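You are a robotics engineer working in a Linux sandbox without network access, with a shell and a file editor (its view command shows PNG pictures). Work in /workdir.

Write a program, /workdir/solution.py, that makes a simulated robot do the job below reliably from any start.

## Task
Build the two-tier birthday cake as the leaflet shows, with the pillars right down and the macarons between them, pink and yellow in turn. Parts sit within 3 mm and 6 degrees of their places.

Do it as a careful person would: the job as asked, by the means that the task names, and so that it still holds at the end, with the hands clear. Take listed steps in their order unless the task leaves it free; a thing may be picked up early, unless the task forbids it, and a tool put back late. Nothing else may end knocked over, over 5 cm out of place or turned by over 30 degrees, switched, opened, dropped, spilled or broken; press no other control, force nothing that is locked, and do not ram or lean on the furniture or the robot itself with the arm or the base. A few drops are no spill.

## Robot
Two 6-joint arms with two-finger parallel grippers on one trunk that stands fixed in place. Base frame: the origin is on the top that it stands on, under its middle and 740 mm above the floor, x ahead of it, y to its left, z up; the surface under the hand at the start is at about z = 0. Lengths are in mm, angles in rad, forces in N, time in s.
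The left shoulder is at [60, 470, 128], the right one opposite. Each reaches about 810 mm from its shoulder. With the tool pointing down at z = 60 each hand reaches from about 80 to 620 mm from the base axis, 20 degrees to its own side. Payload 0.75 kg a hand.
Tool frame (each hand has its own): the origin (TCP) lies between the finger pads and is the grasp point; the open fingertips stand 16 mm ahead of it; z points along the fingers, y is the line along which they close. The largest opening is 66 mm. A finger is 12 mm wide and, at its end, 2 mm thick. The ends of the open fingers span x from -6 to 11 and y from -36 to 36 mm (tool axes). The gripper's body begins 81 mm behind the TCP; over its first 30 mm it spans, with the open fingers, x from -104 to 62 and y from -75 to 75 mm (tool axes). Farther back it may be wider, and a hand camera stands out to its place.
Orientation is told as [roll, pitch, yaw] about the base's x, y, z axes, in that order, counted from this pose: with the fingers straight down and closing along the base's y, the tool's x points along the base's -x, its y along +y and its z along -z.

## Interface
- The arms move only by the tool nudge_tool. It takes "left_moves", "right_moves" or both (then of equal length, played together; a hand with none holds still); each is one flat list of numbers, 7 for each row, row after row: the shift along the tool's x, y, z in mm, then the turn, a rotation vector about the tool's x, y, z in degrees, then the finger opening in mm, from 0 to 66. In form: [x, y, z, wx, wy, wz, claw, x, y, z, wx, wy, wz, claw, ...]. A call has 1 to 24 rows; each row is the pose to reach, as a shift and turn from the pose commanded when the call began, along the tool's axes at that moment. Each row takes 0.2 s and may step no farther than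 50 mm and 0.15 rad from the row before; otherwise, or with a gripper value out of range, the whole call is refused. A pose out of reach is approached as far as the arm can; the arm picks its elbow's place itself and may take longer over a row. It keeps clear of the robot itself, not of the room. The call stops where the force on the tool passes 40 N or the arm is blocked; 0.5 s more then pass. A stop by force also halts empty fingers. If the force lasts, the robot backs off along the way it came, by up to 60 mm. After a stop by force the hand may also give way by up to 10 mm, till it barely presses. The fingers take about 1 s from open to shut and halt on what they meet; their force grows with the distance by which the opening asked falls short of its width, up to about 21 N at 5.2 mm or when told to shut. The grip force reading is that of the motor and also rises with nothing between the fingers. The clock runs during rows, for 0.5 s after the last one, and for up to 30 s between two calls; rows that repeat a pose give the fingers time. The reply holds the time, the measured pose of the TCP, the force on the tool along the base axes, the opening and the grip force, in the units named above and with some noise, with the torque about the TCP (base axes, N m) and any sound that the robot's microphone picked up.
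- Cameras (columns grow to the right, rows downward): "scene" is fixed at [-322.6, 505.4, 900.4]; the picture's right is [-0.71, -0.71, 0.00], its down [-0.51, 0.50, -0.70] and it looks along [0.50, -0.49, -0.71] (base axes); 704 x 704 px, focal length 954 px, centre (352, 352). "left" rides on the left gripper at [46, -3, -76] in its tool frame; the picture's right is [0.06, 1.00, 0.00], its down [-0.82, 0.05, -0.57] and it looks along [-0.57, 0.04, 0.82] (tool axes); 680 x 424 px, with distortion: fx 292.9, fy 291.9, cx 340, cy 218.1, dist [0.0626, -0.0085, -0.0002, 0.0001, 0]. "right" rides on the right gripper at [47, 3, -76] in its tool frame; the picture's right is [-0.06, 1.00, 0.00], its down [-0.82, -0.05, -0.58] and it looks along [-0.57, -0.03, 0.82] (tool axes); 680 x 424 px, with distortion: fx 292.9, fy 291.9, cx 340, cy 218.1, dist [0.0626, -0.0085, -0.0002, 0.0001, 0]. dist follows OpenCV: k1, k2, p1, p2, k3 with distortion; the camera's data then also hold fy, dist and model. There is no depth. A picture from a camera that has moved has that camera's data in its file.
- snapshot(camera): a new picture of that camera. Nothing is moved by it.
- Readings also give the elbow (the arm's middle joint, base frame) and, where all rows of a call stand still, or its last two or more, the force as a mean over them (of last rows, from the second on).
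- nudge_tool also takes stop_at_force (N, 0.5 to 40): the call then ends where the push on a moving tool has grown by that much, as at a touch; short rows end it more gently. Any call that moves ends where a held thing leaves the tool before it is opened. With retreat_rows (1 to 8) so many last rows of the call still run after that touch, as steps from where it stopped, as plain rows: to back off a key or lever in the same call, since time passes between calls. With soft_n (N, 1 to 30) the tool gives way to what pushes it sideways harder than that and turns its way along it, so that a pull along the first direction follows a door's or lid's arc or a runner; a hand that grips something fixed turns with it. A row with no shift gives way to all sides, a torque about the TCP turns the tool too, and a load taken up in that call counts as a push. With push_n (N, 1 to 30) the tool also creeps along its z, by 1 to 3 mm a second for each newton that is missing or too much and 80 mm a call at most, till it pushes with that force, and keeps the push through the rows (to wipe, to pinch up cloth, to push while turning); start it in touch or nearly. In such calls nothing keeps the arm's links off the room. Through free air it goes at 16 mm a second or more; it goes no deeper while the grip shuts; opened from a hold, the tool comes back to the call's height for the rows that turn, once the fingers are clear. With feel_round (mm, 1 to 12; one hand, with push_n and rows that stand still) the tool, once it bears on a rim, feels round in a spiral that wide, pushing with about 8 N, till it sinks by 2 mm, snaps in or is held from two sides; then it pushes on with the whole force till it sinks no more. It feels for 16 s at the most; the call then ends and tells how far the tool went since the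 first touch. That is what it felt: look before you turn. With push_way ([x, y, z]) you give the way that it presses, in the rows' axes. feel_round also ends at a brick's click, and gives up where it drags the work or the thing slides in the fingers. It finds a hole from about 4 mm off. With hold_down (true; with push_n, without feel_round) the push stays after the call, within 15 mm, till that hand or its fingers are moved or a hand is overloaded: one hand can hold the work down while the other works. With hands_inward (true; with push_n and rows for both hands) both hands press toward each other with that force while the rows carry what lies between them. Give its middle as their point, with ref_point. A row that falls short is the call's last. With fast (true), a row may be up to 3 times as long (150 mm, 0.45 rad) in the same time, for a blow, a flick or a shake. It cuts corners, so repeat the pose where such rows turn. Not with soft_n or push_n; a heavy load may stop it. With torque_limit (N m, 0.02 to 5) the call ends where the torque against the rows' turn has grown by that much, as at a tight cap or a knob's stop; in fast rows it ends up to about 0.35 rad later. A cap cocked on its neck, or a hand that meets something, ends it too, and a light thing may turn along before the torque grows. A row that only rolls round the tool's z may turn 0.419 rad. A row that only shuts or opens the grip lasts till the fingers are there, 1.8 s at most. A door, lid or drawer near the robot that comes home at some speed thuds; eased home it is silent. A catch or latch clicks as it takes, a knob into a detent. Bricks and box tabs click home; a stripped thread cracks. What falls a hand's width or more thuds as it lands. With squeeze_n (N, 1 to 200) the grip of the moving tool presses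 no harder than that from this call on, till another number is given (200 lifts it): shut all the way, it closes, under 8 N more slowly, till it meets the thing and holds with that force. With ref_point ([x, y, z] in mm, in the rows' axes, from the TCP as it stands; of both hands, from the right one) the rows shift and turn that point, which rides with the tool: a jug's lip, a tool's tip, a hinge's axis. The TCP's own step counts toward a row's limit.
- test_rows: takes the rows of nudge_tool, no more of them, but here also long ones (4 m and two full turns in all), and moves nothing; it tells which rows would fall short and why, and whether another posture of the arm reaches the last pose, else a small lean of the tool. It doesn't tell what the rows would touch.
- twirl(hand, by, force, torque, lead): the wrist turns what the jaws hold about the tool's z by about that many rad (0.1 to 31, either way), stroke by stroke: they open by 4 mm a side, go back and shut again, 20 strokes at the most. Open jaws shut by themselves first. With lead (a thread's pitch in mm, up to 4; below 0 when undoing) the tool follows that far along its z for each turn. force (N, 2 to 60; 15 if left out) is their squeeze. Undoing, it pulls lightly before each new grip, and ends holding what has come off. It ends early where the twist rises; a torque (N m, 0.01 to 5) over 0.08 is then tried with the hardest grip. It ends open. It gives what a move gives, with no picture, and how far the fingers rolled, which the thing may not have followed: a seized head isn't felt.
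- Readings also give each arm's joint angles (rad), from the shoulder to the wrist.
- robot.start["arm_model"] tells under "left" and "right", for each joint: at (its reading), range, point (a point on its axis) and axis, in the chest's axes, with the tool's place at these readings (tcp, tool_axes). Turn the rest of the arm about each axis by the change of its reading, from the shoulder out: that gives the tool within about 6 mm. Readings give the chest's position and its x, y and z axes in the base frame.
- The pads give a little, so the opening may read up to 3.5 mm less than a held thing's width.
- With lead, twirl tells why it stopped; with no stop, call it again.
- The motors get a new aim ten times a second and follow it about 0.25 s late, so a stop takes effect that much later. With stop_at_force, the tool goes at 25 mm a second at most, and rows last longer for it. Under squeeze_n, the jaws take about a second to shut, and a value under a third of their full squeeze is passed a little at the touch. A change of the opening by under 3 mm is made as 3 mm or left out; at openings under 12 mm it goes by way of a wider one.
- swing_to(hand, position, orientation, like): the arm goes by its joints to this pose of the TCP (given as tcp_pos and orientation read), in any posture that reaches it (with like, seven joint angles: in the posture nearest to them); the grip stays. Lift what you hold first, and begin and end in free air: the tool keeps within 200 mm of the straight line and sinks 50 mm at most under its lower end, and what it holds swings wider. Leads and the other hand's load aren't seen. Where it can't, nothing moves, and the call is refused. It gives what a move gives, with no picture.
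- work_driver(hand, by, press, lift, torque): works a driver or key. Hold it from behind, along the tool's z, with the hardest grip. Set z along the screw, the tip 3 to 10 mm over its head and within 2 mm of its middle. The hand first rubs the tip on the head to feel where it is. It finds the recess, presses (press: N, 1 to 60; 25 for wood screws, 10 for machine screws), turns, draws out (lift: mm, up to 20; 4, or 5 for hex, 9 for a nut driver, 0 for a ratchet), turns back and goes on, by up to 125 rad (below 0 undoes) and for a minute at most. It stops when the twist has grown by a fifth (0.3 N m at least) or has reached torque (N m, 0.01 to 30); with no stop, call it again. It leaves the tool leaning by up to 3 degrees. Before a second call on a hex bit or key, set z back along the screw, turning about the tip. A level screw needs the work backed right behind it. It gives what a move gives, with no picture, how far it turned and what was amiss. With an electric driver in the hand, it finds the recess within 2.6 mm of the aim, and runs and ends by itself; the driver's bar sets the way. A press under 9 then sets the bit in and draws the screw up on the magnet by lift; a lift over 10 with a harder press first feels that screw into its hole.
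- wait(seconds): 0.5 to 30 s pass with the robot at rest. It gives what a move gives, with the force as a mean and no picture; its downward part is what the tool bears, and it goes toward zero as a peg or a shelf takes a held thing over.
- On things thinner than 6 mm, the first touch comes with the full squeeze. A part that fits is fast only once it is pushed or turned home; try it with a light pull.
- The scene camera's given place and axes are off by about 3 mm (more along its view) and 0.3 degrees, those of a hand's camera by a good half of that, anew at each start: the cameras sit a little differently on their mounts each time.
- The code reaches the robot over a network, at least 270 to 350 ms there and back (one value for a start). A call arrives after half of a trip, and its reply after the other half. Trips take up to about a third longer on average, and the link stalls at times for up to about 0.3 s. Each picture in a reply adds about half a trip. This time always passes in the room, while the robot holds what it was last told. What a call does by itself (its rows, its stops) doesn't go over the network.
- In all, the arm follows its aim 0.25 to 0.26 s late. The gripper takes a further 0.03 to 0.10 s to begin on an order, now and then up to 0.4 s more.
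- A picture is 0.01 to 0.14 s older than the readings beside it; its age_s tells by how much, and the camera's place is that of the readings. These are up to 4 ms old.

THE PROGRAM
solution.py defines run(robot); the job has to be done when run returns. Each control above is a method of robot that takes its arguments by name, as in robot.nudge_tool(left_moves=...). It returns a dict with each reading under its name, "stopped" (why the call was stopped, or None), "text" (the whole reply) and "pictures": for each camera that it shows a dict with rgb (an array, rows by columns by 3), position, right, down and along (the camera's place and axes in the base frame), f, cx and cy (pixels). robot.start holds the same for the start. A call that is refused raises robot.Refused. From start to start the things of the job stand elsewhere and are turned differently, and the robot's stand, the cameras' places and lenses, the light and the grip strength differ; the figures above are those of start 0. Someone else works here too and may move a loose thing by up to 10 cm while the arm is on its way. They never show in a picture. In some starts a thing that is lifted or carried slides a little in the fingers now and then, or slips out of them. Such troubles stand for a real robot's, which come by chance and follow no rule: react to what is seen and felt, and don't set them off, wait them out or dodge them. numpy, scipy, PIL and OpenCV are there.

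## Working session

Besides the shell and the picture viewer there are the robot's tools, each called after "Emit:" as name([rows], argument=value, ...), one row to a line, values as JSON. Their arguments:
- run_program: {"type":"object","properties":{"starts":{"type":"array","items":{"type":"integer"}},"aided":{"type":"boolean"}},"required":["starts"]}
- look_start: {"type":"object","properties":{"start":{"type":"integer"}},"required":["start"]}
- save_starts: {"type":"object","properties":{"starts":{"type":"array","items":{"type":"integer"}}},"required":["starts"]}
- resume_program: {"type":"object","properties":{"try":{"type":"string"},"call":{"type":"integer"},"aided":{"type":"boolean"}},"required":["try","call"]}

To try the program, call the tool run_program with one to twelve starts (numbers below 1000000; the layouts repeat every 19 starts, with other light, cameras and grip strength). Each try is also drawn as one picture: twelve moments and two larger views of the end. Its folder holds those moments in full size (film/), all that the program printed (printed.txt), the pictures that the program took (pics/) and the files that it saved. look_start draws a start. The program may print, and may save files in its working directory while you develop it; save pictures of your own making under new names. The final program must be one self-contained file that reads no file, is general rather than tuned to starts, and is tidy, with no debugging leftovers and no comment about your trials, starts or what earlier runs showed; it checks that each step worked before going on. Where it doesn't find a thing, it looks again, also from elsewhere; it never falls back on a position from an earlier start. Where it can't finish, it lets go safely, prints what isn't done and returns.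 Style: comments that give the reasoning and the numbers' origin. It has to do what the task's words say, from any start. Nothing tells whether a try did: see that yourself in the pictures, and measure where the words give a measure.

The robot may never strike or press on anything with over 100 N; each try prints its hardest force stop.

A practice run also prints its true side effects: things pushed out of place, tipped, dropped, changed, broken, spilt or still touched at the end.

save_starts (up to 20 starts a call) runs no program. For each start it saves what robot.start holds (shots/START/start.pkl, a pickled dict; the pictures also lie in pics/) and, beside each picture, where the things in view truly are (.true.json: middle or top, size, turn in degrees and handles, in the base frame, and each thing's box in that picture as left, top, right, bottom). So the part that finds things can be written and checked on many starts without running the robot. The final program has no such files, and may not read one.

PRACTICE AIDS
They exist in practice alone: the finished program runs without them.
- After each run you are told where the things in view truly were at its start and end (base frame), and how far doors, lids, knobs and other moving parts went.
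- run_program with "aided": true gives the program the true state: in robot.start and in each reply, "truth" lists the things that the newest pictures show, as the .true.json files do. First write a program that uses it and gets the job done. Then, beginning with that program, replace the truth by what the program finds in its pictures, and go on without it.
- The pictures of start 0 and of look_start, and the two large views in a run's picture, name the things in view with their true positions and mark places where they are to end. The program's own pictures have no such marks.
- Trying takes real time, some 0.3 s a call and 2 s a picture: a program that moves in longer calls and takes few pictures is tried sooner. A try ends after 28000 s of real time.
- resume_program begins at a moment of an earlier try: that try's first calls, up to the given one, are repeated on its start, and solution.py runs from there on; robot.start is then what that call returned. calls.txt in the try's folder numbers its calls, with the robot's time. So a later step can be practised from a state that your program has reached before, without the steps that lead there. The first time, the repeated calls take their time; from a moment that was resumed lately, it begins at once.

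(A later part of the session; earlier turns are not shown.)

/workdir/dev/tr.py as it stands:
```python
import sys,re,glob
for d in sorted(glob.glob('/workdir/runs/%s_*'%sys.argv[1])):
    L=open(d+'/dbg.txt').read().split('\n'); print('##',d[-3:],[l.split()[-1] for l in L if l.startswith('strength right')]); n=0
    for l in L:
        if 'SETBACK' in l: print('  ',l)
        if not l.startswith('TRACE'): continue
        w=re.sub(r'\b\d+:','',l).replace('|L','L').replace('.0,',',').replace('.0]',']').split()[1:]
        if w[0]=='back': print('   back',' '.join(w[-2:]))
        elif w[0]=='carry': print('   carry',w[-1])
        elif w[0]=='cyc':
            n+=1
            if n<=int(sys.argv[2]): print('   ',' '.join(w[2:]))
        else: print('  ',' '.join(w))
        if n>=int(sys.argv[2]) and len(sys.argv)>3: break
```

Emit:
run_program(starts=[112,109,96,100,88,91,95,85,113,118], aided=true)

```text
start 112: the program ran to its end; ended at 405 s after 187 calls; force stops 0; side effects: none; picture: runs/074_start112/film.png
truly, at the start (base frame, mm): large blue cake middle [311.0, 50.0, 35.0], turned -105.0 degrees; white cake pillar middle [239.0, 370.0, 59.0], turned -64.0 degrees; white cake pillar middle [259.0, 329.0, 59.0], turned -64.0 degrees; white cake pillar middle [278.0, 289.0, 59.0], turned -64.0 degrees; white cake pillar middle [298.0, 249.0, 59.0], turned -64.0 degrees; pink macaron middle [314.0, -134.0, 11.0], turned -107.0 degrees; yellow macaron middle [186.0, -135.0, 11.0], turned -93.0 degrees; pink macaron middle [199.0, -305.0, 11.0], turned -104.0 degrees; yellow macaron middle [367.0, -302.0, 11.0], turned -73.0 degrees; small white cake middle [437.0, -202.0, 69.0], turned -103.0 degrees; red candle middle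 [400.0, 390.0, 45.0], turned -90.0 degrees; red candle middle [400.0, 350.0, 45.0], turned -90.0 degrees; red candle middle [400.0, 270.0, 45.0], turned -90.0 degrees; red candle middle [400.0, 230.0, 45.0], turned -90.0 degrees; gold star topper middle [315.0, 476.0, 6.0], turned 84.0 degrees; candle block middle [400.0, 310.0, 13.0], turned -90.0 degrees
truly, at the end (base frame, mm): large blue cake middle [311.0, 50.0, 35.0], turned -105.0 degrees; white cake pillar middle [239.0, 370.0, 59.0], turned -64.0 degrees; white cake pillar middle [259.0, 329.0, 59.0], turned -64.0 degrees; white cake pillar middle [278.0, 289.0, 59.0], turned -64.0 degrees; white cake pillar middle [298.0, 249.0, 59.0], turned -64.0 degrees; pink macaron middle [314.0, -134.0, 11.0], turned -107.0 degrees; yellow macaron middle [186.0, -135.0, 11.0], turned -93.0 degrees; pink macaron middle [199.0, -305.0, 11.0], turned -104.0 degrees; yellow macaron middle [367.0, -302.0, 11.0], turned -73.0 degrees; small white cake middle [436.0, -195.0, 72.0], turned -104.0 degrees; red candle middle [400.0, 390.0, 45.0], turned -90.0 degrees; red candle middle [400.0, 350.0, 45.0], turned -90.0 degrees; red candle middle [400.0, 270.0, 45.0], turned -90.0 degrees; red candle middle [400.0, 230.0, 45.0], turned -90.0 degrees; gold star topper middle [315.0, 476.0, 6.0], turned 84.0 degrees; pillar block middle [269.0, 309.0, 18.0], turned -64.0 degrees

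start 109: the program ran to its end; ended at 415 s after 187 calls; force stops 0; side effects: none; picture: runs/074_start109/film.png
truly, at the start (base frame, mm): large blue cake middle [203.0, -37.0, 35.0], turned -95.0 degrees; white cake pillar middle [157.0, 299.0, 59.0], turned -115.0 degrees; white cake pillar middle [138.0, 258.0, 59.0], turned -115.0 degrees; white cake pillar middle [119.0, 217.0, 59.0], turned -115.0 degrees; white cake pillar middle [100.0, 176.0, 59.0], turned -115.0 degrees; pink macaron middle [-1.0, -113.0, 11.0], turned 38.0 degrees; yellow macaron middle [219.0, -240.0, 11.0], turned -93.0 degrees; pink macaron middle [139.0, -298.0, 11.0], turned -95.0 degrees; yellow macaron middle [62.0, -284.0, 11.0], turned 136.0 degrees; small white cake middle [253.0, -330.0, 69.0], turned -114.0 degrees; red candle middle [255.0, 308.0, 45.0], turned -81.0 degrees; red candle middle [261.0, 269.0, 45.0], turned -75.0 degrees; red candle middle [274.0, 189.0, 45.0], turned -81.0 degrees; red candle middle [280.0, 150.0, 45.0], turned -81.0 degrees; gold star topper middle [342.0, 265.0, 6.0], turned -38.0 degrees; cake leaflet middle [479.0, 13.0, 133.0], turned -98.0 degrees
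truly, at the end (base frame, mm): large blue cake middle [203.0, -37.0, 35.0], turned -95.0 degrees; white cake pillar middle [157.0, 299.0, 59.0], turned -115.0 degrees; white cake pillar middle [138.0, 258.0, 59.0], turned -115.0 degrees; white cake pillar middle [119.0, 217.0, 59.0], turned -115.0 degrees; white cake pillar middle [100.0, 176.0, 59.0], turned -115.0 degrees; pink macaron middle [-1.0, -113.0, 11.0], turned 38.0 degrees; yellow macaron middle [219.0, -240.0, 11.0], turned -93.0 degrees; pink macaron middle [139.0, -298.0, 11.0], turned -95.0 degrees; yellow macaron middle [62.0, -284.0, 11.0], turned 136.0 degrees; small white cake middle [255.0, -320.0, 72.0], turned -116.0 degrees; red candle middle [255.0, 308.0, 45.0], turned -81.0 degrees; red candle middle [261.0, 269.0, 45.0], turned -75.0 degrees; red candle middle [274.0, 189.0, 45.0], turned -81.0 degrees; red candle middle [280.0, 150.0, 45.0], turned -81.0 degrees; gold star topper middle [342.0, 265.0, 6.0], turned -38.0 degrees; steel riser ring middle [253.0, -330.0, 25.0], turned -114.0 degrees

start 96: the program ran to its end; ended at 395 s after 181 calls; force stops 0; side effects: none; picture: runs/074_start96/film.png
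truly, at the start (base frame, mm): large blue cake middle [299.0, 59.0, 35.0], turned -92.0 degrees; white cake pillar middle [221.0, 380.0, 59.0], turned -100.0 degrees; white cake pillar middle [213.0, 336.0, 59.0], turned -100.0 degrees; white cake pillar middle [205.0, 291.0, 59.0], turned -100.0 degrees; white cake pillar middle [197.0, 247.0, 59.0], turned -100.0 degrees; pink macaron middle [351.0, -106.0, 11.0], turned -82.0 degrees; yellow macaron middle [178.0, -178.0, 11.0], turned -75.0 degrees; pink macaron middle [144.0, -273.0, 11.0], turned -129.0 degrees; yellow macaron middle [207.0, -266.0, 11.0], turned -84.0 degrees; small white cake middle [356.0, -193.0, 69.0], turned -102.0 degrees; red candle middle [337.0, 411.0, 45.0], turned -69.0 degrees; red candle middle [352.0, 373.0, 45.0], turned -69.0 degrees; red candle middle [380.0, 298.0, 45.0], turned -69.0 degrees; red candle middle [394.0, 261.0, 45.0], turned -69.0 degrees; gold star topper middle [440.0, 256.0, 6.0], turned -166.0 degrees; candle block middle [366.0, 336.0, 13.0], turned -69.0 degrees
truly, at the end (base frame, mm): large blue cake middle [299.0, 59.0, 35.0], turned -92.0 degrees; white cake pillar middle [221.0, 380.0, 59.0], turned -100.0 degrees; white cake pillar middle [213.0, 336.0, 59.0], turned -100.0 degrees; white cake pillar middle [205.0, 291.0, 59.0], turned -100.0 degrees; white cake pillar middle [197.0, 247.0, 59.0], turned -100.0 degrees; pink macaron middle [340.0, -119.0, 11.0], turned -83.0 degrees; yellow macaron middle [178.0, -178.0, 11.0], turned -75.0 degrees; pink macaron middle [144.0, -273.0, 11.0], turned -129.0 degrees; yellow macaron middle [207.0, -266.0, 11.0], turned -84.0 degrees; small white cake middle [383.0, -117.0, 49.0], turned -110.0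 degrees; red candle middle [337.0, 411.0, 45.0], turned -69.0 degrees; red candle middle [352.0, 373.0, 45.0], turned -69.0 degrees; red candle middle [380.0, 298.0, 45.0], turned -69.0 degrees; red candle middle [394.0, 261.0, 45.0], turned -69.0 degrees; gold star topper middle [440.0, 256.0, 6.0], turned -166.0 degrees; pillar block middle [209.0, 314.0, 18.0], turned -100.0 degrees

start 100: the program ran to its end; ended at 421 s after 188 calls; force stops 0; side effects: tc upper broken; picture: runs/074_start100/film.png
truly, at the start (base frame, mm): large blue cake middle [223.0, 12.0, 35.0], turned -90.0 degrees; white cake pillar middle [133.0, 321.0, 59.0], turned -60.0 degrees; white cake pillar middle [156.0, 282.0, 59.0], turned -60.0 degrees; white cake pillar middle [179.0, 243.0, 59.0], turned -60.0 degrees; white cake pillar middle [202.0, 204.0, 59.0], turned -60.0 degrees; pink macaron middle [119.0, -168.0, 11.0], turned -81.0 degrees; yellow macaron middle [236.0, -153.0, 11.0], turned 92.0 degrees; pink macaron middle [61.0, -297.0, 11.0], turned -10.0 degrees; yellow macaron middle [289.0, -360.0, 11.0], turned -66.0 degrees; small white cake middle [277.0, -246.0, 69.0], turned -93.0 degrees; red candle middle [283.0, 365.0, 45.0], turned -85.0 degrees; red candle middle [286.0, 326.0, 45.0], turned -85.0 degrees; red candle middle [293.0, 246.0, 45.0], turned -85.0 degrees; red candle middle [297.0, 206.0, 45.0], turned -85.0 degrees; gold star topper middle [393.0, 118.0, 6.0], turned -39.0 degrees; cake leaflet middle [544.0, -50.0, 133.0], turned -89.0 degrees
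truly, at the end (base frame, mm): large blue cake middle [223.0, 12.0, 35.0], turned -90.0 degrees; white cake pillar middle [133.0, 321.0, 59.0], turned -60.0 degrees; white cake pillar middle [156.0, 282.0, 59.0], turned -60.0 degrees; white cake pillar middle [179.0, 243.0, 59.0], turned -60.0 degrees; white cake pillar middle [202.0, 204.0, 59.0], turned -60.0 degrees; pink macaron middle [119.0, -168.0, 11.0], turned -81.0 degrees; yellow macaron middle [229.0, -171.0, 11.0], turned 120.0 degrees; pink macaron middle [61.0, -297.0, 11.0], turned -10.0 degrees; yellow macaron middle [288.0, -360.0, 11.0], turned -66.0 degrees; small white cake middle [283.0, -161.0, 47.0], turned -96.0 degrees; red candle middle [283.0, 365.0, 45.0], turned -85.0 degrees; red candle middle [286.0, 326.0, 45.0], turned -85.0 degrees; red candle middle [293.0, 246.0, 45.0], turned -85.0 degrees; red candle middle [297.0, 206.0, 45.0], turned -85.0 degrees; gold star topper middle [393.0, 118.0, 6.0], turned -39.0 degrees; candle block middle [290.0, 286.0, 13.0], turned -85.0 degrees

start 88: the program ran to its end; ended at 348 s after 158 calls; force stops 0; side effects: tc upper broken; picture: runs/074_start88/film.png
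truly, at the start (base frame, mm): large blue cake middle [316.0, -49.0, 35.0], turned -91.0 degrees; white cake pillar middle [148.0, 204.0, 59.0], turned -108.0 degrees; white cake pillar middle [135.0, 161.0, 59.0], turned -108.0 degrees; white cake pillar middle [121.0, 118.0, 59.0], turned -108.0 degrees; white cake pillar middle [107.0, 75.0, 59.0], turned -108.0 degrees; pink macaron middle [190.0, -224.0, 11.0], turned -85.0 degrees; yellow macaron middle [226.0, -297.0, 11.0], turned -102.0 degrees; pink macaron middle [296.0, -384.0, 11.0], turned -87.0 degrees; yellow macaron middle [120.0, -315.0, 11.0], turned -73.0 degrees; small white cake middle [390.0, -312.0, 69.0], turned -89.0 degrees; red candle middle [265.0, 276.0, 45.0], turned -90.0 degrees; red candle middle [265.0, 236.0, 45.0], turned -90.0 degrees; red candle middle [264.0, 156.0, 45.0], turned -90.0 degrees; red candle middle [264.0, 116.0, 45.0], turned -90.0 degrees; gold star topper middle [388.0, 296.0, 6.0], turned 58.0 degrees; candle block middle [265.0, 196.0, 13.0], turned -90.0 degrees
truly, at the end (base frame, mm): large blue cake middle [316.0, -49.0, 35.0], turned -91.0 degrees; white cake pillar middle [148.0, 204.0, 59.0], turned -108.0 degrees; white cake pillar middle [135.0, 161.0, 59.0], turned -108.0 degrees; white cake pillar middle [121.0, 118.0, 59.0], turned -108.0 degrees; white cake pillar middle [107.0, 75.0, 59.0], turned -108.0 degrees; pink macaron middle [190.0, -224.0, 11.0], turned -85.0 degrees; yellow macaron middle [226.0, -297.0, 11.0], turned -102.0 degrees; pink macaron middle [296.0, -384.0, 11.0], turned -87.0 degrees; yellow macaron middle [120.0, -315.0, 11.0], turned -73.0 degrees; small white cake middle [388.0, -305.0, 71.0], turned -88.0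 degrees; red candle middle [265.0, 276.0, 45.0], turned -90.0 degrees; red candle middle [265.0, 236.0, 45.0], turned -90.0 degrees; red candle middle [264.0, 156.0, 45.0], turned -90.0 degrees; red candle middle [264.0, 116.0, 45.0], turned -90.0 degrees; gold star topper middle [388.0, 296.0, 6.0], turned 58.0 degrees; steel riser ring middle [390.0, -312.0, 25.0], turned -89.0 degrees

start 91: the program ran to its end; ended at 383 s after 181 calls; force stops 0; side effects: none; picture: runs/074_start91/film.png
truly, at the start (base frame, mm): large blue cake middle [254.0, -12.0, 35.0], turned -85.0 degrees; white cake pillar middle [174.0, 299.0, 59.0], turned -111.0 degrees; white cake pillar middle [158.0, 257.0, 59.0], turned -111.0 degrees; white cake pillar middle [142.0, 215.0, 59.0], turned -111.0 degrees; white cake pillar middle [126.0, 173.0, 59.0], turned -111.0 degrees; pink macaron middle [279.0, -179.0, 11.0], turned -73.0 degrees; yellow macaron middle [228.0, -241.0, 11.0], turned -82.0 degrees; pink macaron middle [345.0, -386.0, 11.0], turned -121.0 degrees; yellow macaron middle [168.0, -234.0, 11.0], turned -90.0 degrees; small white cake middle [384.0, -281.0, 69.0], turned -78.0 degrees; red candle middle [363.0, 306.0, 45.0], turned -64.0 degrees; red candle middle [380.0, 270.0, 45.0], turned -64.0 degrees; red candle middle [415.0, 198.0, 45.0], turned -64.0 degrees; red candle middle [433.0, 162.0, 45.0], turned -64.0 degrees; gold star topper middle [241.0, 415.0, 6.0], turned -135.0 degrees; steel riser ring middle [384.0, -281.0, 25.0], turned -78.0 degrees
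truly, at the end (base frame, mm): large blue cake middle [254.0, -12.0, 35.0], turned -85.0 degrees; white cake pillar middle [174.0, 299.0, 59.0], turned -111.0 degrees; white cake pillar middle [158.0, 257.0, 59.0], turned -111.0 degrees; white cake pillar middle [142.0, 215.0, 59.0], turned -111.0 degrees; white cake pillar middle [126.0, 173.0, 59.0], turned -111.0 degrees; pink macaron middle [279.0, -179.0, 11.0], turned -73.0 degrees; yellow macaron middle [228.0, -241.0, 11.0], turned -82.0 degrees; pink macaron middle [345.0, -386.0, 11.0], turned -121.0 degrees; yellow macaron middle [168.0, -234.0, 11.0], turned -90.0 degrees; small white cake middle [385.0, -270.0, 72.0], turned -77.0 degrees; red candle middle [363.0, 306.0, 45.0], turned -64.0 degrees; red candle middle [380.0, 270.0, 45.0], turned -64.0 degrees; red candle middle [415.0, 198.0, 45.0], turned -64.0 degrees; red candle middle [433.0, 162.0, 45.0], turned -64.0 degrees; gold star topper middle [241.0, 415.0, 6.0], turned -135.0 degrees; steel riser ring middle [384.0, -281.0, 25.0], turned -78.0 degrees

start 95: the program ran to its end; ended at 502 s after 217 calls; force stops 0; side effects: none; picture: runs/074_start95/film.png
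truly, at the start (base frame, mm): large blue cake middle [265.0, -46.0, 35.0], turned -90.0 degrees; white cake pillar middle [96.0, 230.0, 59.0], turned -125.0 degrees; white cake pillar middle [70.0, 193.0, 59.0], turned -125.0 degrees; white cake pillar middle [44.0, 156.0, 59.0], turned -125.0 degrees; pink macaron middle [67.0, -107.0, 11.0], turned -16.0 degrees; yellow macaron middle [204.0, -205.0, 11.0], turned -86.0 degrees; pink macaron middle [261.0, -478.0, 11.0], turned -76.0 degrees; yellow macaron middle [214.0, -386.0, 11.0], turned 76.0 degrees; small white cake middle [299.0, -274.0, 69.0], turned -106.0 degrees; red candle middle [327.0, 275.0, 45.0], turned -64.0 degrees; red candle middle [345.0, 239.0, 45.0], turned -64.0 degrees; red candle middle [380.0, 167.0, 45.0], turned -64.0 degrees; red candle middle [398.0, 131.0, 45.0], turned -64.0 degrees; gold star topper middle [211.0, 407.0, 6.0], turned 178.0 degrees; steel riser ring middle [299.0, -274.0, 25.0], turned -106.0 degrees; cake leaflet middle [552.0, -142.0, 133.0], turned -93.0 degrees
truly, at the end (base frame, mm): large blue cake middle [265.0, -46.0, 35.0], turned -90.0 degrees; white cake pillar middle [96.0, 230.0, 59.0], turned -125.0 degrees; white cake pillar middle [70.0, 193.0, 59.0], turned -125.0 degrees; white cake pillar middle [44.0, 156.0, 59.0], turned -125.0 degrees; pink macaron middle [67.0, -107.0, 11.0], turned -16.0 degrees; yellow macaron middle [204.0, -205.0, 11.0], turned -86.0 degrees; pink macaron middle [261.0, -478.0, 11.0], turned -76.0 degrees; yellow macaron middle [214.0, -386.0, 11.0], turned 76.0 degrees; small white cake middle [368.0, -268.0, 54.0], turned -150.0 degrees; red candle middle [327.0, 275.0, 45.0], turned -64.0 degrees; red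 candle middle [345.0, 239.0, 45.0], turned -64.0 degrees; red candle middle [380.0, 167.0, 45.0], turned -64.0 degrees; red candle middle [398.0, 131.0, 45.0], turned -64.0 degrees; gold star topper middle [211.0, 407.0, 6.0], turned 178.0 degrees; steel riser ring middle [298.0, -274.0, 25.0], turned -106.0 degrees; candle block middle [363.0, 203.0, 13.0], turned -64.0 degrees

start 85: the program ran to its end; ended at 480 s after 216 calls; force stops 0; side effects: none; picture: runs/074_start85/film.png
truly, at the start (base frame, mm): large blue cake middle [350.0, 57.0, 35.0], turned -88.0 degrees; white cake pillar middle [203.0, 370.0, 59.0], turned -80.0 degrees; white cake pillar middle [211.0, 326.0, 59.0], turned -80.0 degrees; white cake pillar middle [219.0, 282.0, 59.0], turned -80.0 degrees; white cake pillar middle [227.0, 238.0, 59.0], turned -80.0 degrees; pink macaron middle [169.0, -30.0, 11.0], turned 86.0 degrees; yellow macaron middle [221.0, -125.0, 11.0], turned -88.0 degrees; pink macaron middle [208.0, -304.0, 11.0], turned -112.0 degrees; yellow macaron middle [346.0, -294.0, 11.0], turned -81.0 degrees; small white cake middle [387.0, -197.0, 69.0], turned -127.0 degrees; red candle middle [358.0, 431.0, 45.0], turned -92.0 degrees; red candle middle [357.0, 391.0, 45.0], turned -92.0 degrees; red candle middle [355.0, 311.0, 45.0], turned -92.0 degrees; red candle middle [353.0, 271.0, 45.0], turned -92.0 degrees; gold star topper middle [475.0, 270.0, 6.0], turned 174.0 degrees; candle block middle [356.0, 351.0, 13.0], turned -92.0 degrees
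truly, at the end (base frame, mm): large blue cake middle [350.0, 57.0, 35.0], turned -88.0 degrees; white cake pillar middle [203.0, 370.0, 59.0], turned -80.0 degrees; white cake pillar middle [211.0, 326.0, 59.0], turned -80.0 degrees; white cake pillar middle [219.0, 282.0, 59.0], turned -80.0 degrees; white cake pillar middle [227.0, 238.0, 59.0], turned -80.0 degrees; pink macaron middle [169.0, -30.0, 11.0], turned 86.0 degrees; yellow macaron middle [221.0, -125.0, 11.0], turned -88.0 degrees; pink macaron middle [208.0, -304.0, 11.0], turned -112.0 degrees; yellow macaron middle [346.0, -294.0, 11.0], turned -81.0 degrees; small white cake middle [428.0, -126.0, 49.0], turned -120.0 degrees; red candle middle [358.0, 431.0, 45.0], turned -92.0 degrees; red candle middle [357.0, 391.0, 45.0], turned -92.0 degrees; red candle middle [355.0, 311.0, 45.0], turned -92.0 degrees; red candle middle [353.0, 271.0, 45.0], turned -92.0 degrees; gold star topper middle [475.0, 270.0, 6.0], turned 174.0 degrees; pillar block middle [215.0, 304.0, 18.0], turned -80.0 degrees

start 113: the program ran to its end; ended at 517 s after 218 calls; force stops 0; side effects: none; picture: runs/074_start113/film.png
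truly, at the start (base frame, mm): large blue cake middle [189.0, -10.0, 35.0], turned -85.0 degrees; white cake pillar middle [229.0, 348.0, 59.0], turned -95.0 degrees; white cake pillar middle [225.0, 304.0, 59.0], turned -95.0 degrees; white cake pillar middle [221.0, 259.0, 59.0], turned -95.0 degrees; white cake pillar middle [217.0, 214.0, 59.0], turned -95.0 degrees; pink macaron middle [140.0, -175.0, 11.0], turned -99.0 degrees; yellow macaron middle [59.0, -191.0, 11.0], turned -79.0 degrees; pink macaron middle [238.0, -381.0, 11.0], turned -60.0 degrees; yellow macaron middle [134.0, -245.0, 11.0], turned -97.0 degrees; small white cake middle [257.0, -250.0, 69.0], turned -93.0 degrees; red candle middle [310.0, 356.0, 45.0], turned -90.0 degrees; red candle middle [310.0, 316.0, 45.0], turned -90.0 degrees; red candle middle [310.0, 236.0, 45.0], turned -90.0 degrees; red candle middle [310.0, 196.0, 45.0], turned -90.0 degrees; gold star topper middle [94.0, 310.0, 6.0], turned -118.0 degrees; cake leaflet middle [494.0, 95.0, 133.0], turned -93.0 degrees
truly, at the end (base frame, mm): large blue cake middle [189.0, -10.0, 35.0], turned -85.0 degrees; white cake pillar middle [229.0, 348.0, 59.0], turned -95.0 degrees; white cake pillar middle [225.0, 304.0, 59.0], turned -95.0 degrees; white cake pillar middle [221.0, 259.0, 59.0], turned -95.0 degrees; white cake pillar middle [217.0, 214.0, 59.0], turned -95.0 degrees; pink macaron middle [140.0, -175.0, 11.0], turned -99.0 degrees; yellow macaron middle [59.0, -191.0, 11.0], turned -79.0 degrees; pink macaron middle [238.0, -381.0, 11.0], turned -60.0 degrees; yellow macaron middle [134.0, -245.0, 11.0], turned -97.0 degrees; small white cake middle [248.0, -183.0, 55.0], turned -90.0 degrees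; red candle middle [310.0, 356.0, 45.0], turned -90.0 degrees; red candle middle [310.0, 316.0, 45.0], turned -90.0 degrees; red candle middle [310.0, 236.0, 45.0], turned -90.0 degrees; red candle middle [310.0, 196.0, 45.0], turned -90.0 degrees; gold star topper middle [94.0, 310.0, 6.0], turned -118.0 degrees; pillar block middle [223.0, 281.0, 18.0], turned -95.0 degrees

start 118: the program ran to its end; ended at 401 s after 188 calls; force stops 0; side effects: none; picture: runs/074_start118/film.png
truly, at the start (base frame, mm): large blue cake middle [368.0, 6.0, 35.0], turned -96.0 degrees; white cake pillar middle [318.0, 321.0, 59.0], turned -85.0 degrees; white cake pillar middle [321.0, 276.0, 59.0], turned -85.0 degrees; white cake pillar middle [325.0, 232.0, 59.0], turned -85.0 degrees; white cake pillar middle [329.0, 187.0, 59.0], turned -85.0 degrees; pink macaron middle [137.0, -96.0, 11.0], turned -107.0 degrees; yellow macaron middle [203.0, -185.0, 11.0], turned -83.0 degrees; pink macaron middle [381.0, -388.0, 11.0], turned 115.0 degrees; yellow macaron middle [270.0, -257.0, 11.0], turned -82.0 degrees; small white cake middle [370.0, -271.0, 69.0], turned -71.0 degrees; red candle middle [422.0, 332.0, 45.0], turned -82.0 degrees; red candle middle [428.0, 293.0, 45.0], turned -82.0 degrees; red candle middle [439.0, 214.0, 45.0], turned -82.0 degrees; red candle middle [445.0, 174.0, 45.0], turned -82.0 degrees; gold star topper middle [304.0, 435.0, 6.0], turned -116.0 degrees; pillar block middle [323.0, 254.0, 18.0], turned -85.0 degrees
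truly, at the end (base frame, mm): large blue cake middle [368.0, 6.0, 35.0], turned -96.0 degrees; white cake pillar middle [318.0, 321.0, 59.0], turned -85.0 degrees; white cake pillar middle [321.0, 276.0, 59.0], turned -85.0 degrees; white cake pillar middle [325.0, 232.0, 59.0], turned -85.0 degrees; white cake pillar middle [329.0, 187.0, 59.0], turned -85.0 degrees; pink macaron middle [137.0, -96.0, 11.0], turned -107.0 degrees; yellow macaron middle [203.0, -185.0, 11.0], turned -83.0 degrees; pink macaron middle [381.0, -388.0, 11.0], turned 115.0 degrees; yellow macaron middle [270.0, -257.0, 11.0], turned -82.0 degrees; small white cake middle [368.0, -263.0, 72.0], turned -69.0 degrees; red candle middle [422.0, 332.0, 45.0], turned -82.0 degrees; red candle middle [428.0, 293.0, 45.0], turned -82.0 degrees; red candle middle [439.0, 214.0, 45.0], turned -82.0 degrees; red candle middle [445.0, 174.0, 45.0], turned -82.0 degrees; gold star topper middle [304.0, 435.0, 6.0], turned -116.0 degrees; pillar block middle [323.0, 254.0, 18.0], turned -85.0 degrees
```

```bash
cd /workdir; python3 dev/tr.py 074 3 | cut -c1-200; grep -h 'around' runs/074_start96/dbg.txt runs/074_start91/dbg.txt
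```

```text
## 100 ['24.0']
   pick 23/4.4/4.9/8 t7 L4.9 17.4/0.4 17.4/0.4 L4.4 13.2/3.6 9.8/12.5 11.1/6.3 11.1/6.4 L5.6 11.1/6.3
   back 18.0/0.4 18.0/0.6
   pick 24.5/4.4/4.9/8 t4 L4.9 17.7/1.0 17.7/0.3 L4.4 8.2/29.6 8.8/5.6 9.2/6.6 9.2/5.8 L5.1 9.2/6.3
   back 18.3/0.6 18.3/0.9
   trouble
   !!! SETBACK 2 the top tier is not where it was
   pick 24.5/4.4/200/8 t13 L200.0 17.7/0.9 17.7/1.1 L4.4 6.5/17.0 7.6/5.4 9.3/6.2 9.3/6.7 L5.6 9.3/6.7
   back 18.4/0.1 18.4/0.1
   squash 0.000
## 109 ['23.1']
   pick 23/4.9/4.9/8 t8 L4.9 18.1/0.2 18.1/0.2 12.9/5.4 12.6/3.5 13.3/5.9 13.3/5.9 L5.2 13.3/6.6
   back 17.8/0.1 17.8/0.1
   pick 24.5/4.9/4.9/8 t8 L4.9 17.4/0.7 17.4/0.5 12.6/3.0 12.6/3.1 13.3/6.3 13.3/6.0 L5.3 13.3/6.2
   back 18.1/0.8 18.1/0.3
   pick 23/4.9/200/8 t11 L200.0 18.5/0.1 18.5/0.2 L4.9 13.3/2.8 13.3/2.9 14.4/6.0 14.4/6.0 L5.3 14.4/6.5
   back 17.8/0.4 17.8/0.7
   trouble
   !!! SETBACK 3 the top tier is not where it was
   squash 0.009
## 112 ['26.0']
   pick 23/4.4/4.9/8 t8 L4.9 17.6/0.5 17.6/0.4 L4.4 12.3/4.0 12.3/3.0 13.2/6.3 13.2/5.5 L4.8 13.2/5.5
   back 17.8/0.5 17.8/0.2
   pick 24.5/4.4/4.9/8 t8 L4.9 19.4/0.9 19.4/0.0 L4.4 13.4/3.2 12.8/3.7 13.4/5.4 13.4/5.6 L4.9 13.4/5.7
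   back 18.0/0.8 18.0/0.4
   pick 23/4.4/200/8 t9 L200.0 18.7/0.4 18.7/0.2 L4.4 12.8/3.3 12.8/3.3 13.6/6.2 13.6/6.2 L5.5 13.6/6.2
   back 18.3/0.5 18.3/0.9
   trouble
   !!! SETBACK 3 the top tier is not where it was
   squash -0.000
## 113 ['15.5']
   pick 23/4.9/4.9/8 t10 L4.9 18.6/0.2 18.6/1.0 13.3/3.7 12.5/3.9 13.6/6.2 13.9/6.3 L5.6 13.9/6.6
   back 18.0/0.7 18.0/0.5
   trouble L4.9 17.4/0.1 17.4/0.4 13.3/3.4 12.8/3.4 14.2/6.5 18.0/5.4 18.0/5.5
   !!! SETBACK 1 the top tier is not held well
   trouble L4.9 18.0/5.3 18.0/5.8 18.0/6.4 15.4/3.5 13.0/3.5 18.3/0.5 18.3/0.2 L200.0 17.4/0.0 17.4/0.0 L4.9 0.0/8.9 18.0/0.1 18.0/0.1
   !!! SETBACK 2 the fingers did not get the top tier
   trouble L4.9 18.0/0.1 18.0/0.1 18.0/0.1
   !!! SETBACK 3 a cake is not to be seen
   squash 0.000
## 118 ['25.7']
   pick 23/4.4/4.9/8 t8 L4.9 17.4/0.8 17.4/1.2 L4.4 12.3/3.7 12.3/3.0 13.3/6.4 13.3/6.4 L5.6 13.3/6.4
   back 17.8/0.4 17.8/0.5
   pick 24.5/4.4/4.9/8 t9 L4.9 17.4/0.6 17.4/0.3 L4.4 12.6/2.7 12.6/2.9 13.8/6.2 13.8/6.1 L5.4 13.8/6.4
   back 18.2/0.4 18.2/0.1
   pick 23/4.4/200/8 t9 L200.0 18.6/1.0 18.6/0.2 L4.4 13.0/4.8 12.6/3.7 13.6/7.1 13.6/6.1 L5.4 13.6/6.7
   back 17.9/1.0 17.9/0.8
   trouble
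   !!! SETBACK 3 the top tier is not where it was
   squash -0.026
## t85 ['20.3']
   pick 23/4.9/4.9/8 t10 L4.9 18.3/0.4 18.3/0.4 13.7/2.7 12.5/3.7 13.7/7.0 13.7/6.9 L5.6 13.7/6.7
   back 17.9/0.2 17.9/0.9
   pick 24.5/4.9/4.9/8 t10 L4.9 18.3/0.5 18.3/0.6 13.3/4.4 12.9/3.4 14.0/5.7 14.0/6.6 L5.6 14.0/6.4
   back 18.3/0.5 18.3/0.6
   trouble L200.0 17.9/0.3 17.9/0.4 L4.9 13.7/3.5 12.5/4.6 13.7/6.7 17.6/5.5 17.6/5.9
   !!! SETBACK 2 the top tier is not held well
   trouble L4.9 17.6/5.7 17.6/6.0 17.6/5.6 15.6/4.2 12.9/3.2 17.9/0.0 17.9/0.2 L200.0 17.9/0.1 17.9/0.0 L4.9 0.0/4.4 17.9/0.1 17.9/0.0
   !!! SETBACK 3 the fingers did not get the top tier
   squash 0.000
## t88 ['24.0']
   pick 23/4.4/4.9/8 t6 L4.9 19.0/0.6 19.0/0.5 L4.4 13.1/3.3 12.0/4.7 12.5/7.3 12.5/6.4 L5.6 12.5/6.7
   back 18.4/1.3 18.4/0.7
   pick 24.5/4.4/4.9/8 t6 L4.9 17.3/0.7 17.3/0.3 L4.4 12.9/3.4 10.4/7.6 11.4/6.5 11.4/6.7 L5.6 11.4/6.8
   back 18.4/0.6 18.4/1.0
   pick 23/4.4/200/8 t1 L200.0 18.2/0.7 18.2/0.8 L4.4 12.2/2.3 8.0/12.3 7.8/12.1 7.8/11.7 L5.6 7.8/11.4
   back 17.9/0.4 17.9/0.9
   squash 0.180
## t91 ['25.6']
   pick 23/4.9/4.9/8 t8 L4.9 17.4/0.6 17.4/0.7 12.5/3.0 12.5/3.0 13.3/6.2 13.3/6.6 L5.6 13.3/6.4
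   back 18.0/0.3 18.0/0.2
   pick 24.5/4.9/4.9/8 t7 L4.9 17.7/0.7 17.7/0.7 12.8/4.4 12.5/3.3 13.0/5.5 13.0/5.4 13.0/6.0
   back 17.7/0.0 17.7/0.3
   pick 23/4.9/200/8 t7 L200.0 18.0/0.5 18.0/0.1 L4.9 13.6/3.2 12.2/3.8 12.8/6.2 12.8/6.4 L5.6 12.8/6.1
   back 18.0/0.2 18.0/0.6
   pick 24.5/4.9/200/8 t15 L200.0 18.6/0.8 18.6/0.3 L4.9 13.0/4.6 12.8/3.4 13.6/6.6 13.6/6.5 L5.6 13.6/6.6
   back 18.0/0.1 18.0/0.6
   squash -0.004
## t95 ['19.7']
   pick 23/4.9/4.9/8 t10 L4.9 19.4/0.5 19.4/1.0 13.2/4.7 12.7/3.0 13.9/6.2 13.9/6.1 L5.4 13.9/6.6
   back 18.0/0.6 18.0/0.0
   pick 24.5/4.9/4.9/8 t9 L4.9 18.0/0.5 18.0/0.4 13.7/3.6 12.5/3.4 13.7/6.5 13.7/6.1 L5.4 13.7/6.2
   back 18.0/1.0 18.0/0.3
   trouble L200.0 18.0/0.5 18.0/0.6 L4.9 13.4/4.3 13.0/3.1 14.4/6.7 18.0/6.0 L5.3 18.0/6.0
   !!! SETBACK 2 the top tier is not held well
   trouble L5.3 18.0/6.3 18.0/6.6 18.0/6.3 15.4/3.3 13.0/3.8 18.0/0.7 18.0/0.4 L200.0 16.3/1.9 17.8/0.1 L4.9 0.0/0.1 18.0/0.0 18.0/0.0
   !!! SETBACK 3 the fingers did not get the top tier
   squash 0.000
## t96 ['25.9']
   pick 23/4.4/4.9/8 t8 L4.9 17.1/1.1 17.1/0.3 L4.4 11.5/4.3 11.5/4.2 13.4/6.8 13.4/6.4 L5.6 13.4/6.2
   back 18.8/0.5 18.8/0.8
   pick 24.5/4.4/4.9/8 t6 L4.9 34.4/0.4 17.4/0.5 L4.4 12.3/4.2 12.0/3.8 12.9/6.5 12.9/6.8 L5.6 12.9/6.5
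   back 18.5/0.2 18.5/0.1
   pick 23/4.4/200/8 t9 L200.0 18.5/0.6 18.5/0.3 L4.4 12.9/4.2 12.6/3.0 13.7/6.4 13.7/6.1 L5.4 13.7/6.4
   back 17.9/0.3 17.9/0.6
   pick 24.5/4.4/200/8 t16 L200.0 18.2/0.3 18.2/0.7 L4.4 12.6/4.3 12.3/3.1 13.4/5.8 13.4/7.2 L5.6 13.4/6.7
   back 17.9/0.2 17.9/0.0
   squash 0.000
   around [-1.08  0.48 -0.49] TRUE [356.0, -193.0, 69.0] tilt 0 yaw -102.0 est-true [5.6 7.7 4. ]
   around [-0.75  0.68 -0.9 ] TRUE [357.0, -191.0, 69.0] tilt 0 yaw -104.0 est-true [5.7 6.9 3.4]
   around [-0.44 -0.04  0.1 ] TRUE [357.0, -188.0, 69.0] tilt 0 yaw -103.0 est-true [5.5 6.4 3.4]
   around [-0.68  0.15 -0.71] TRUE [359.0, -183.0, 73.0] tilt 7 yaw -104.0 est-true [5.9 6.5 0.9]
   around [-0.12  0.25  0.14] TRUE [384.0, -281.0, 69.0] tilt 0 yaw -78.0 est-true [ 1.1 -2.2  4. ]
   around [-0.12 -0.69  0.03] TRUE [384.0, -279.0, 69.0] tilt 0 yaw -77.0 est-true [ 1.8 -2.4  3. ]
   around [-0.19 -0.24 -0.3 ] TRUE [383.0, -278.0, 69.0] tilt 0 yaw -76.0 est-true [ 2.4 -2.7  3.1]
   around [-0.88 -0.05  0.3 ] TRUE [385.0, -274.0, 72.0] tilt 6 yaw -78.0 est-true [ 2.5 -2.7  3. ]
```

```bash
cd /workdir; for s in 91 112 85 113; do grep -h 'slip \|seen droop\|around\|PICK' runs/074_start$s/dbg.txt | head -8| cut -c1-150; done; ls runs/074_start91 | grep fit | head -20
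```

```text
PICK tier right 7.228427031521006 101.87242143914364 0.9999999999999999 call 55 114.7
   around [-0.12  0.25  0.14] TRUE [384.0, -281.0, 69.0] tilt 0 yaw -78.0 est-true [ 1.1 -2.2  4. ]
      slip [0.52 2.96 0.88] [ 0.6   0.08 -0.33] gap 13.3
   seen droop 8.5 squash 0.164 TRUE [385.0, -278.0, 96.0] tilt 8 yaw -78.0 est-true [1.  0.3 3.6]
PICK tier right 7.227314948447796 101.87242143914364 0.9999999999999999 call 81 191.7
   around [-0.12 -0.69  0.03] TRUE [384.0, -279.0, 69.0] tilt 0 yaw -77.0 est-true [ 1.8 -2.4  3. ]
      slip [-0.01  1.68 -0.1 ] [ 1.15 -0.19  0.49] gap 13.0
   seen droop 7.5 squash 0.158 TRUE [383.0, -275.0, 97.0] tilt 7 yaw -76.0 est-true [ 1.6 -1.1  3.2]
PICK tier right 6.005365630755913 92.392784220889 0.9999999999999999 call 56 117.2
   around [-0.17  0.47  0.32] TRUE [437.0, -202.0, 69.0] tilt 0 yaw -103.0 est-true [ 5.4 -0.8  4. ]
      slip [0.61 2.68 1.31] [ 0.86  0.01 -0.42] gap 13.2
   seen droop 7.9 squash 0.162 TRUE [437.0, -198.0, 96.0] tilt 8 yaw -103.0 est-true [6.6 1.1 3.6]
PICK tier right 6.0038985598101755 92.392784220889 0.9999999999999999 call 82 197.2
   around [-0.13  0.13 -0.55] TRUE [438.0, -200.0, 69.0] tilt 0 yaw -103.0 est-true [ 5.3 -0.8  2.9]
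      slip [-1.21  2.48  0.89] [ 1.34  0.13 -0.17] gap 13.4
   seen droop 7.9 squash 0.158 TRUE [437.0, -197.0, 96.0] tilt 8 yaw -103.0 est-true [5.6 1.9 3.7]
PICK tier right -0.5330203647034564 68.1468955114616 1.0 call 55 113.3
   around [-0.56  0.9  -0.86] TRUE [387.0, -197.0, 69.0] tilt 0 yaw -127.0 est-true [ 0.9 -1.4  4. ]
      slip [-2.32  2.28  0.2 ] [ 0.45  0.41 -2.41] gap 13.7
   seen droop 9.8 squash 0.170 TRUE [391.0, -192.0, 93.0] tilt 10 yaw -129.0 est-true [ 0.9 -1.   3. ]
PICK tier right -0.5364285944829315 68.1468955114616 1.0 call 81 190.1
   around [-0.5  -0.55 -0.54] TRUE [389.0, -194.0, 69.0] tilt 0 yaw -129.0 est-true [ 1.6 -2.4  3.3]
      slip [-2.9   2.16  0.04] [ 1.09  0.29 -0.42] gap 14.0
   seen droop 10.1 squash 0.168 TRUE [391.0, -190.0, 94.0] tilt 10 yaw -130.0 est-true [ 1.2 -0.6  3.1]
PICK tier right 0.49738221977672614 101.78428115465213 0.9999999999999999 call 57 124.0
   around [ 0.6  -0.46 -0.64] TRUE [257.0, -250.0, 69.0] tilt 0 yaw -93.0 est-true [ 7.5 -1.4  4. ]
      slip [-0.77  3.48  0.89] [ 0.15  0.41 -0.05] gap 13.9
   seen droop 10.5 squash 0.172 TRUE [256.0, -245.0, 94.0] tilt 10 yaw -93.0 est-true [6.7 0.3 3.5]
PICK tier right 0.7802137635838144 101.78428115465213 0.9999999999999999 call 84 210.9
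   around [0.35 0.51 0.17] TRUE [257.0, -246.0, 69.0] tilt 0 yaw -92.0 est-true [ 7.4 -1.9  3.6]
PICK tier right 6.998787098149127 86.551382147657 0.9999999999999999 call 133 319.3
   around [-0.06 -0.03  0.07] TRUE [257.0, -236.0, 73.0] tilt 8 yaw -93.0 est-true [ 7.2 -0.9  3.4]
fit001.jpg
fit002.jpg
fit003.jpg
fit004.jpg
fit005.jpg
fit006.jpg
fit007.jpg
fit008.jpg
fit009.jpg
fit010.jpg
fit011.jpg
fit012.jpg
```

```bash
cd /workdir; python3 - <<'EOF'
import cv2,numpy as np
ims=[cv2.imread('runs/074_start91/fit%03d.jpg'%k) for k in (2,3)]
print([i.shape for i in ims])
cv2.imwrite('/tmp/a.jpg',cv2.resize(np.vstack(ims),None,fx=.8,fy=.8))
EOF
grep 'fit00[1-4]' runs/074_start91/dbg.txt
```

```text
[(636, 2040, 3), (636, 2040, 3)]
      fit001 top tier 0.84
      fit002 top tier 0.84
      fit003 top tier 0.69
      fit004 top tier 0.82
```

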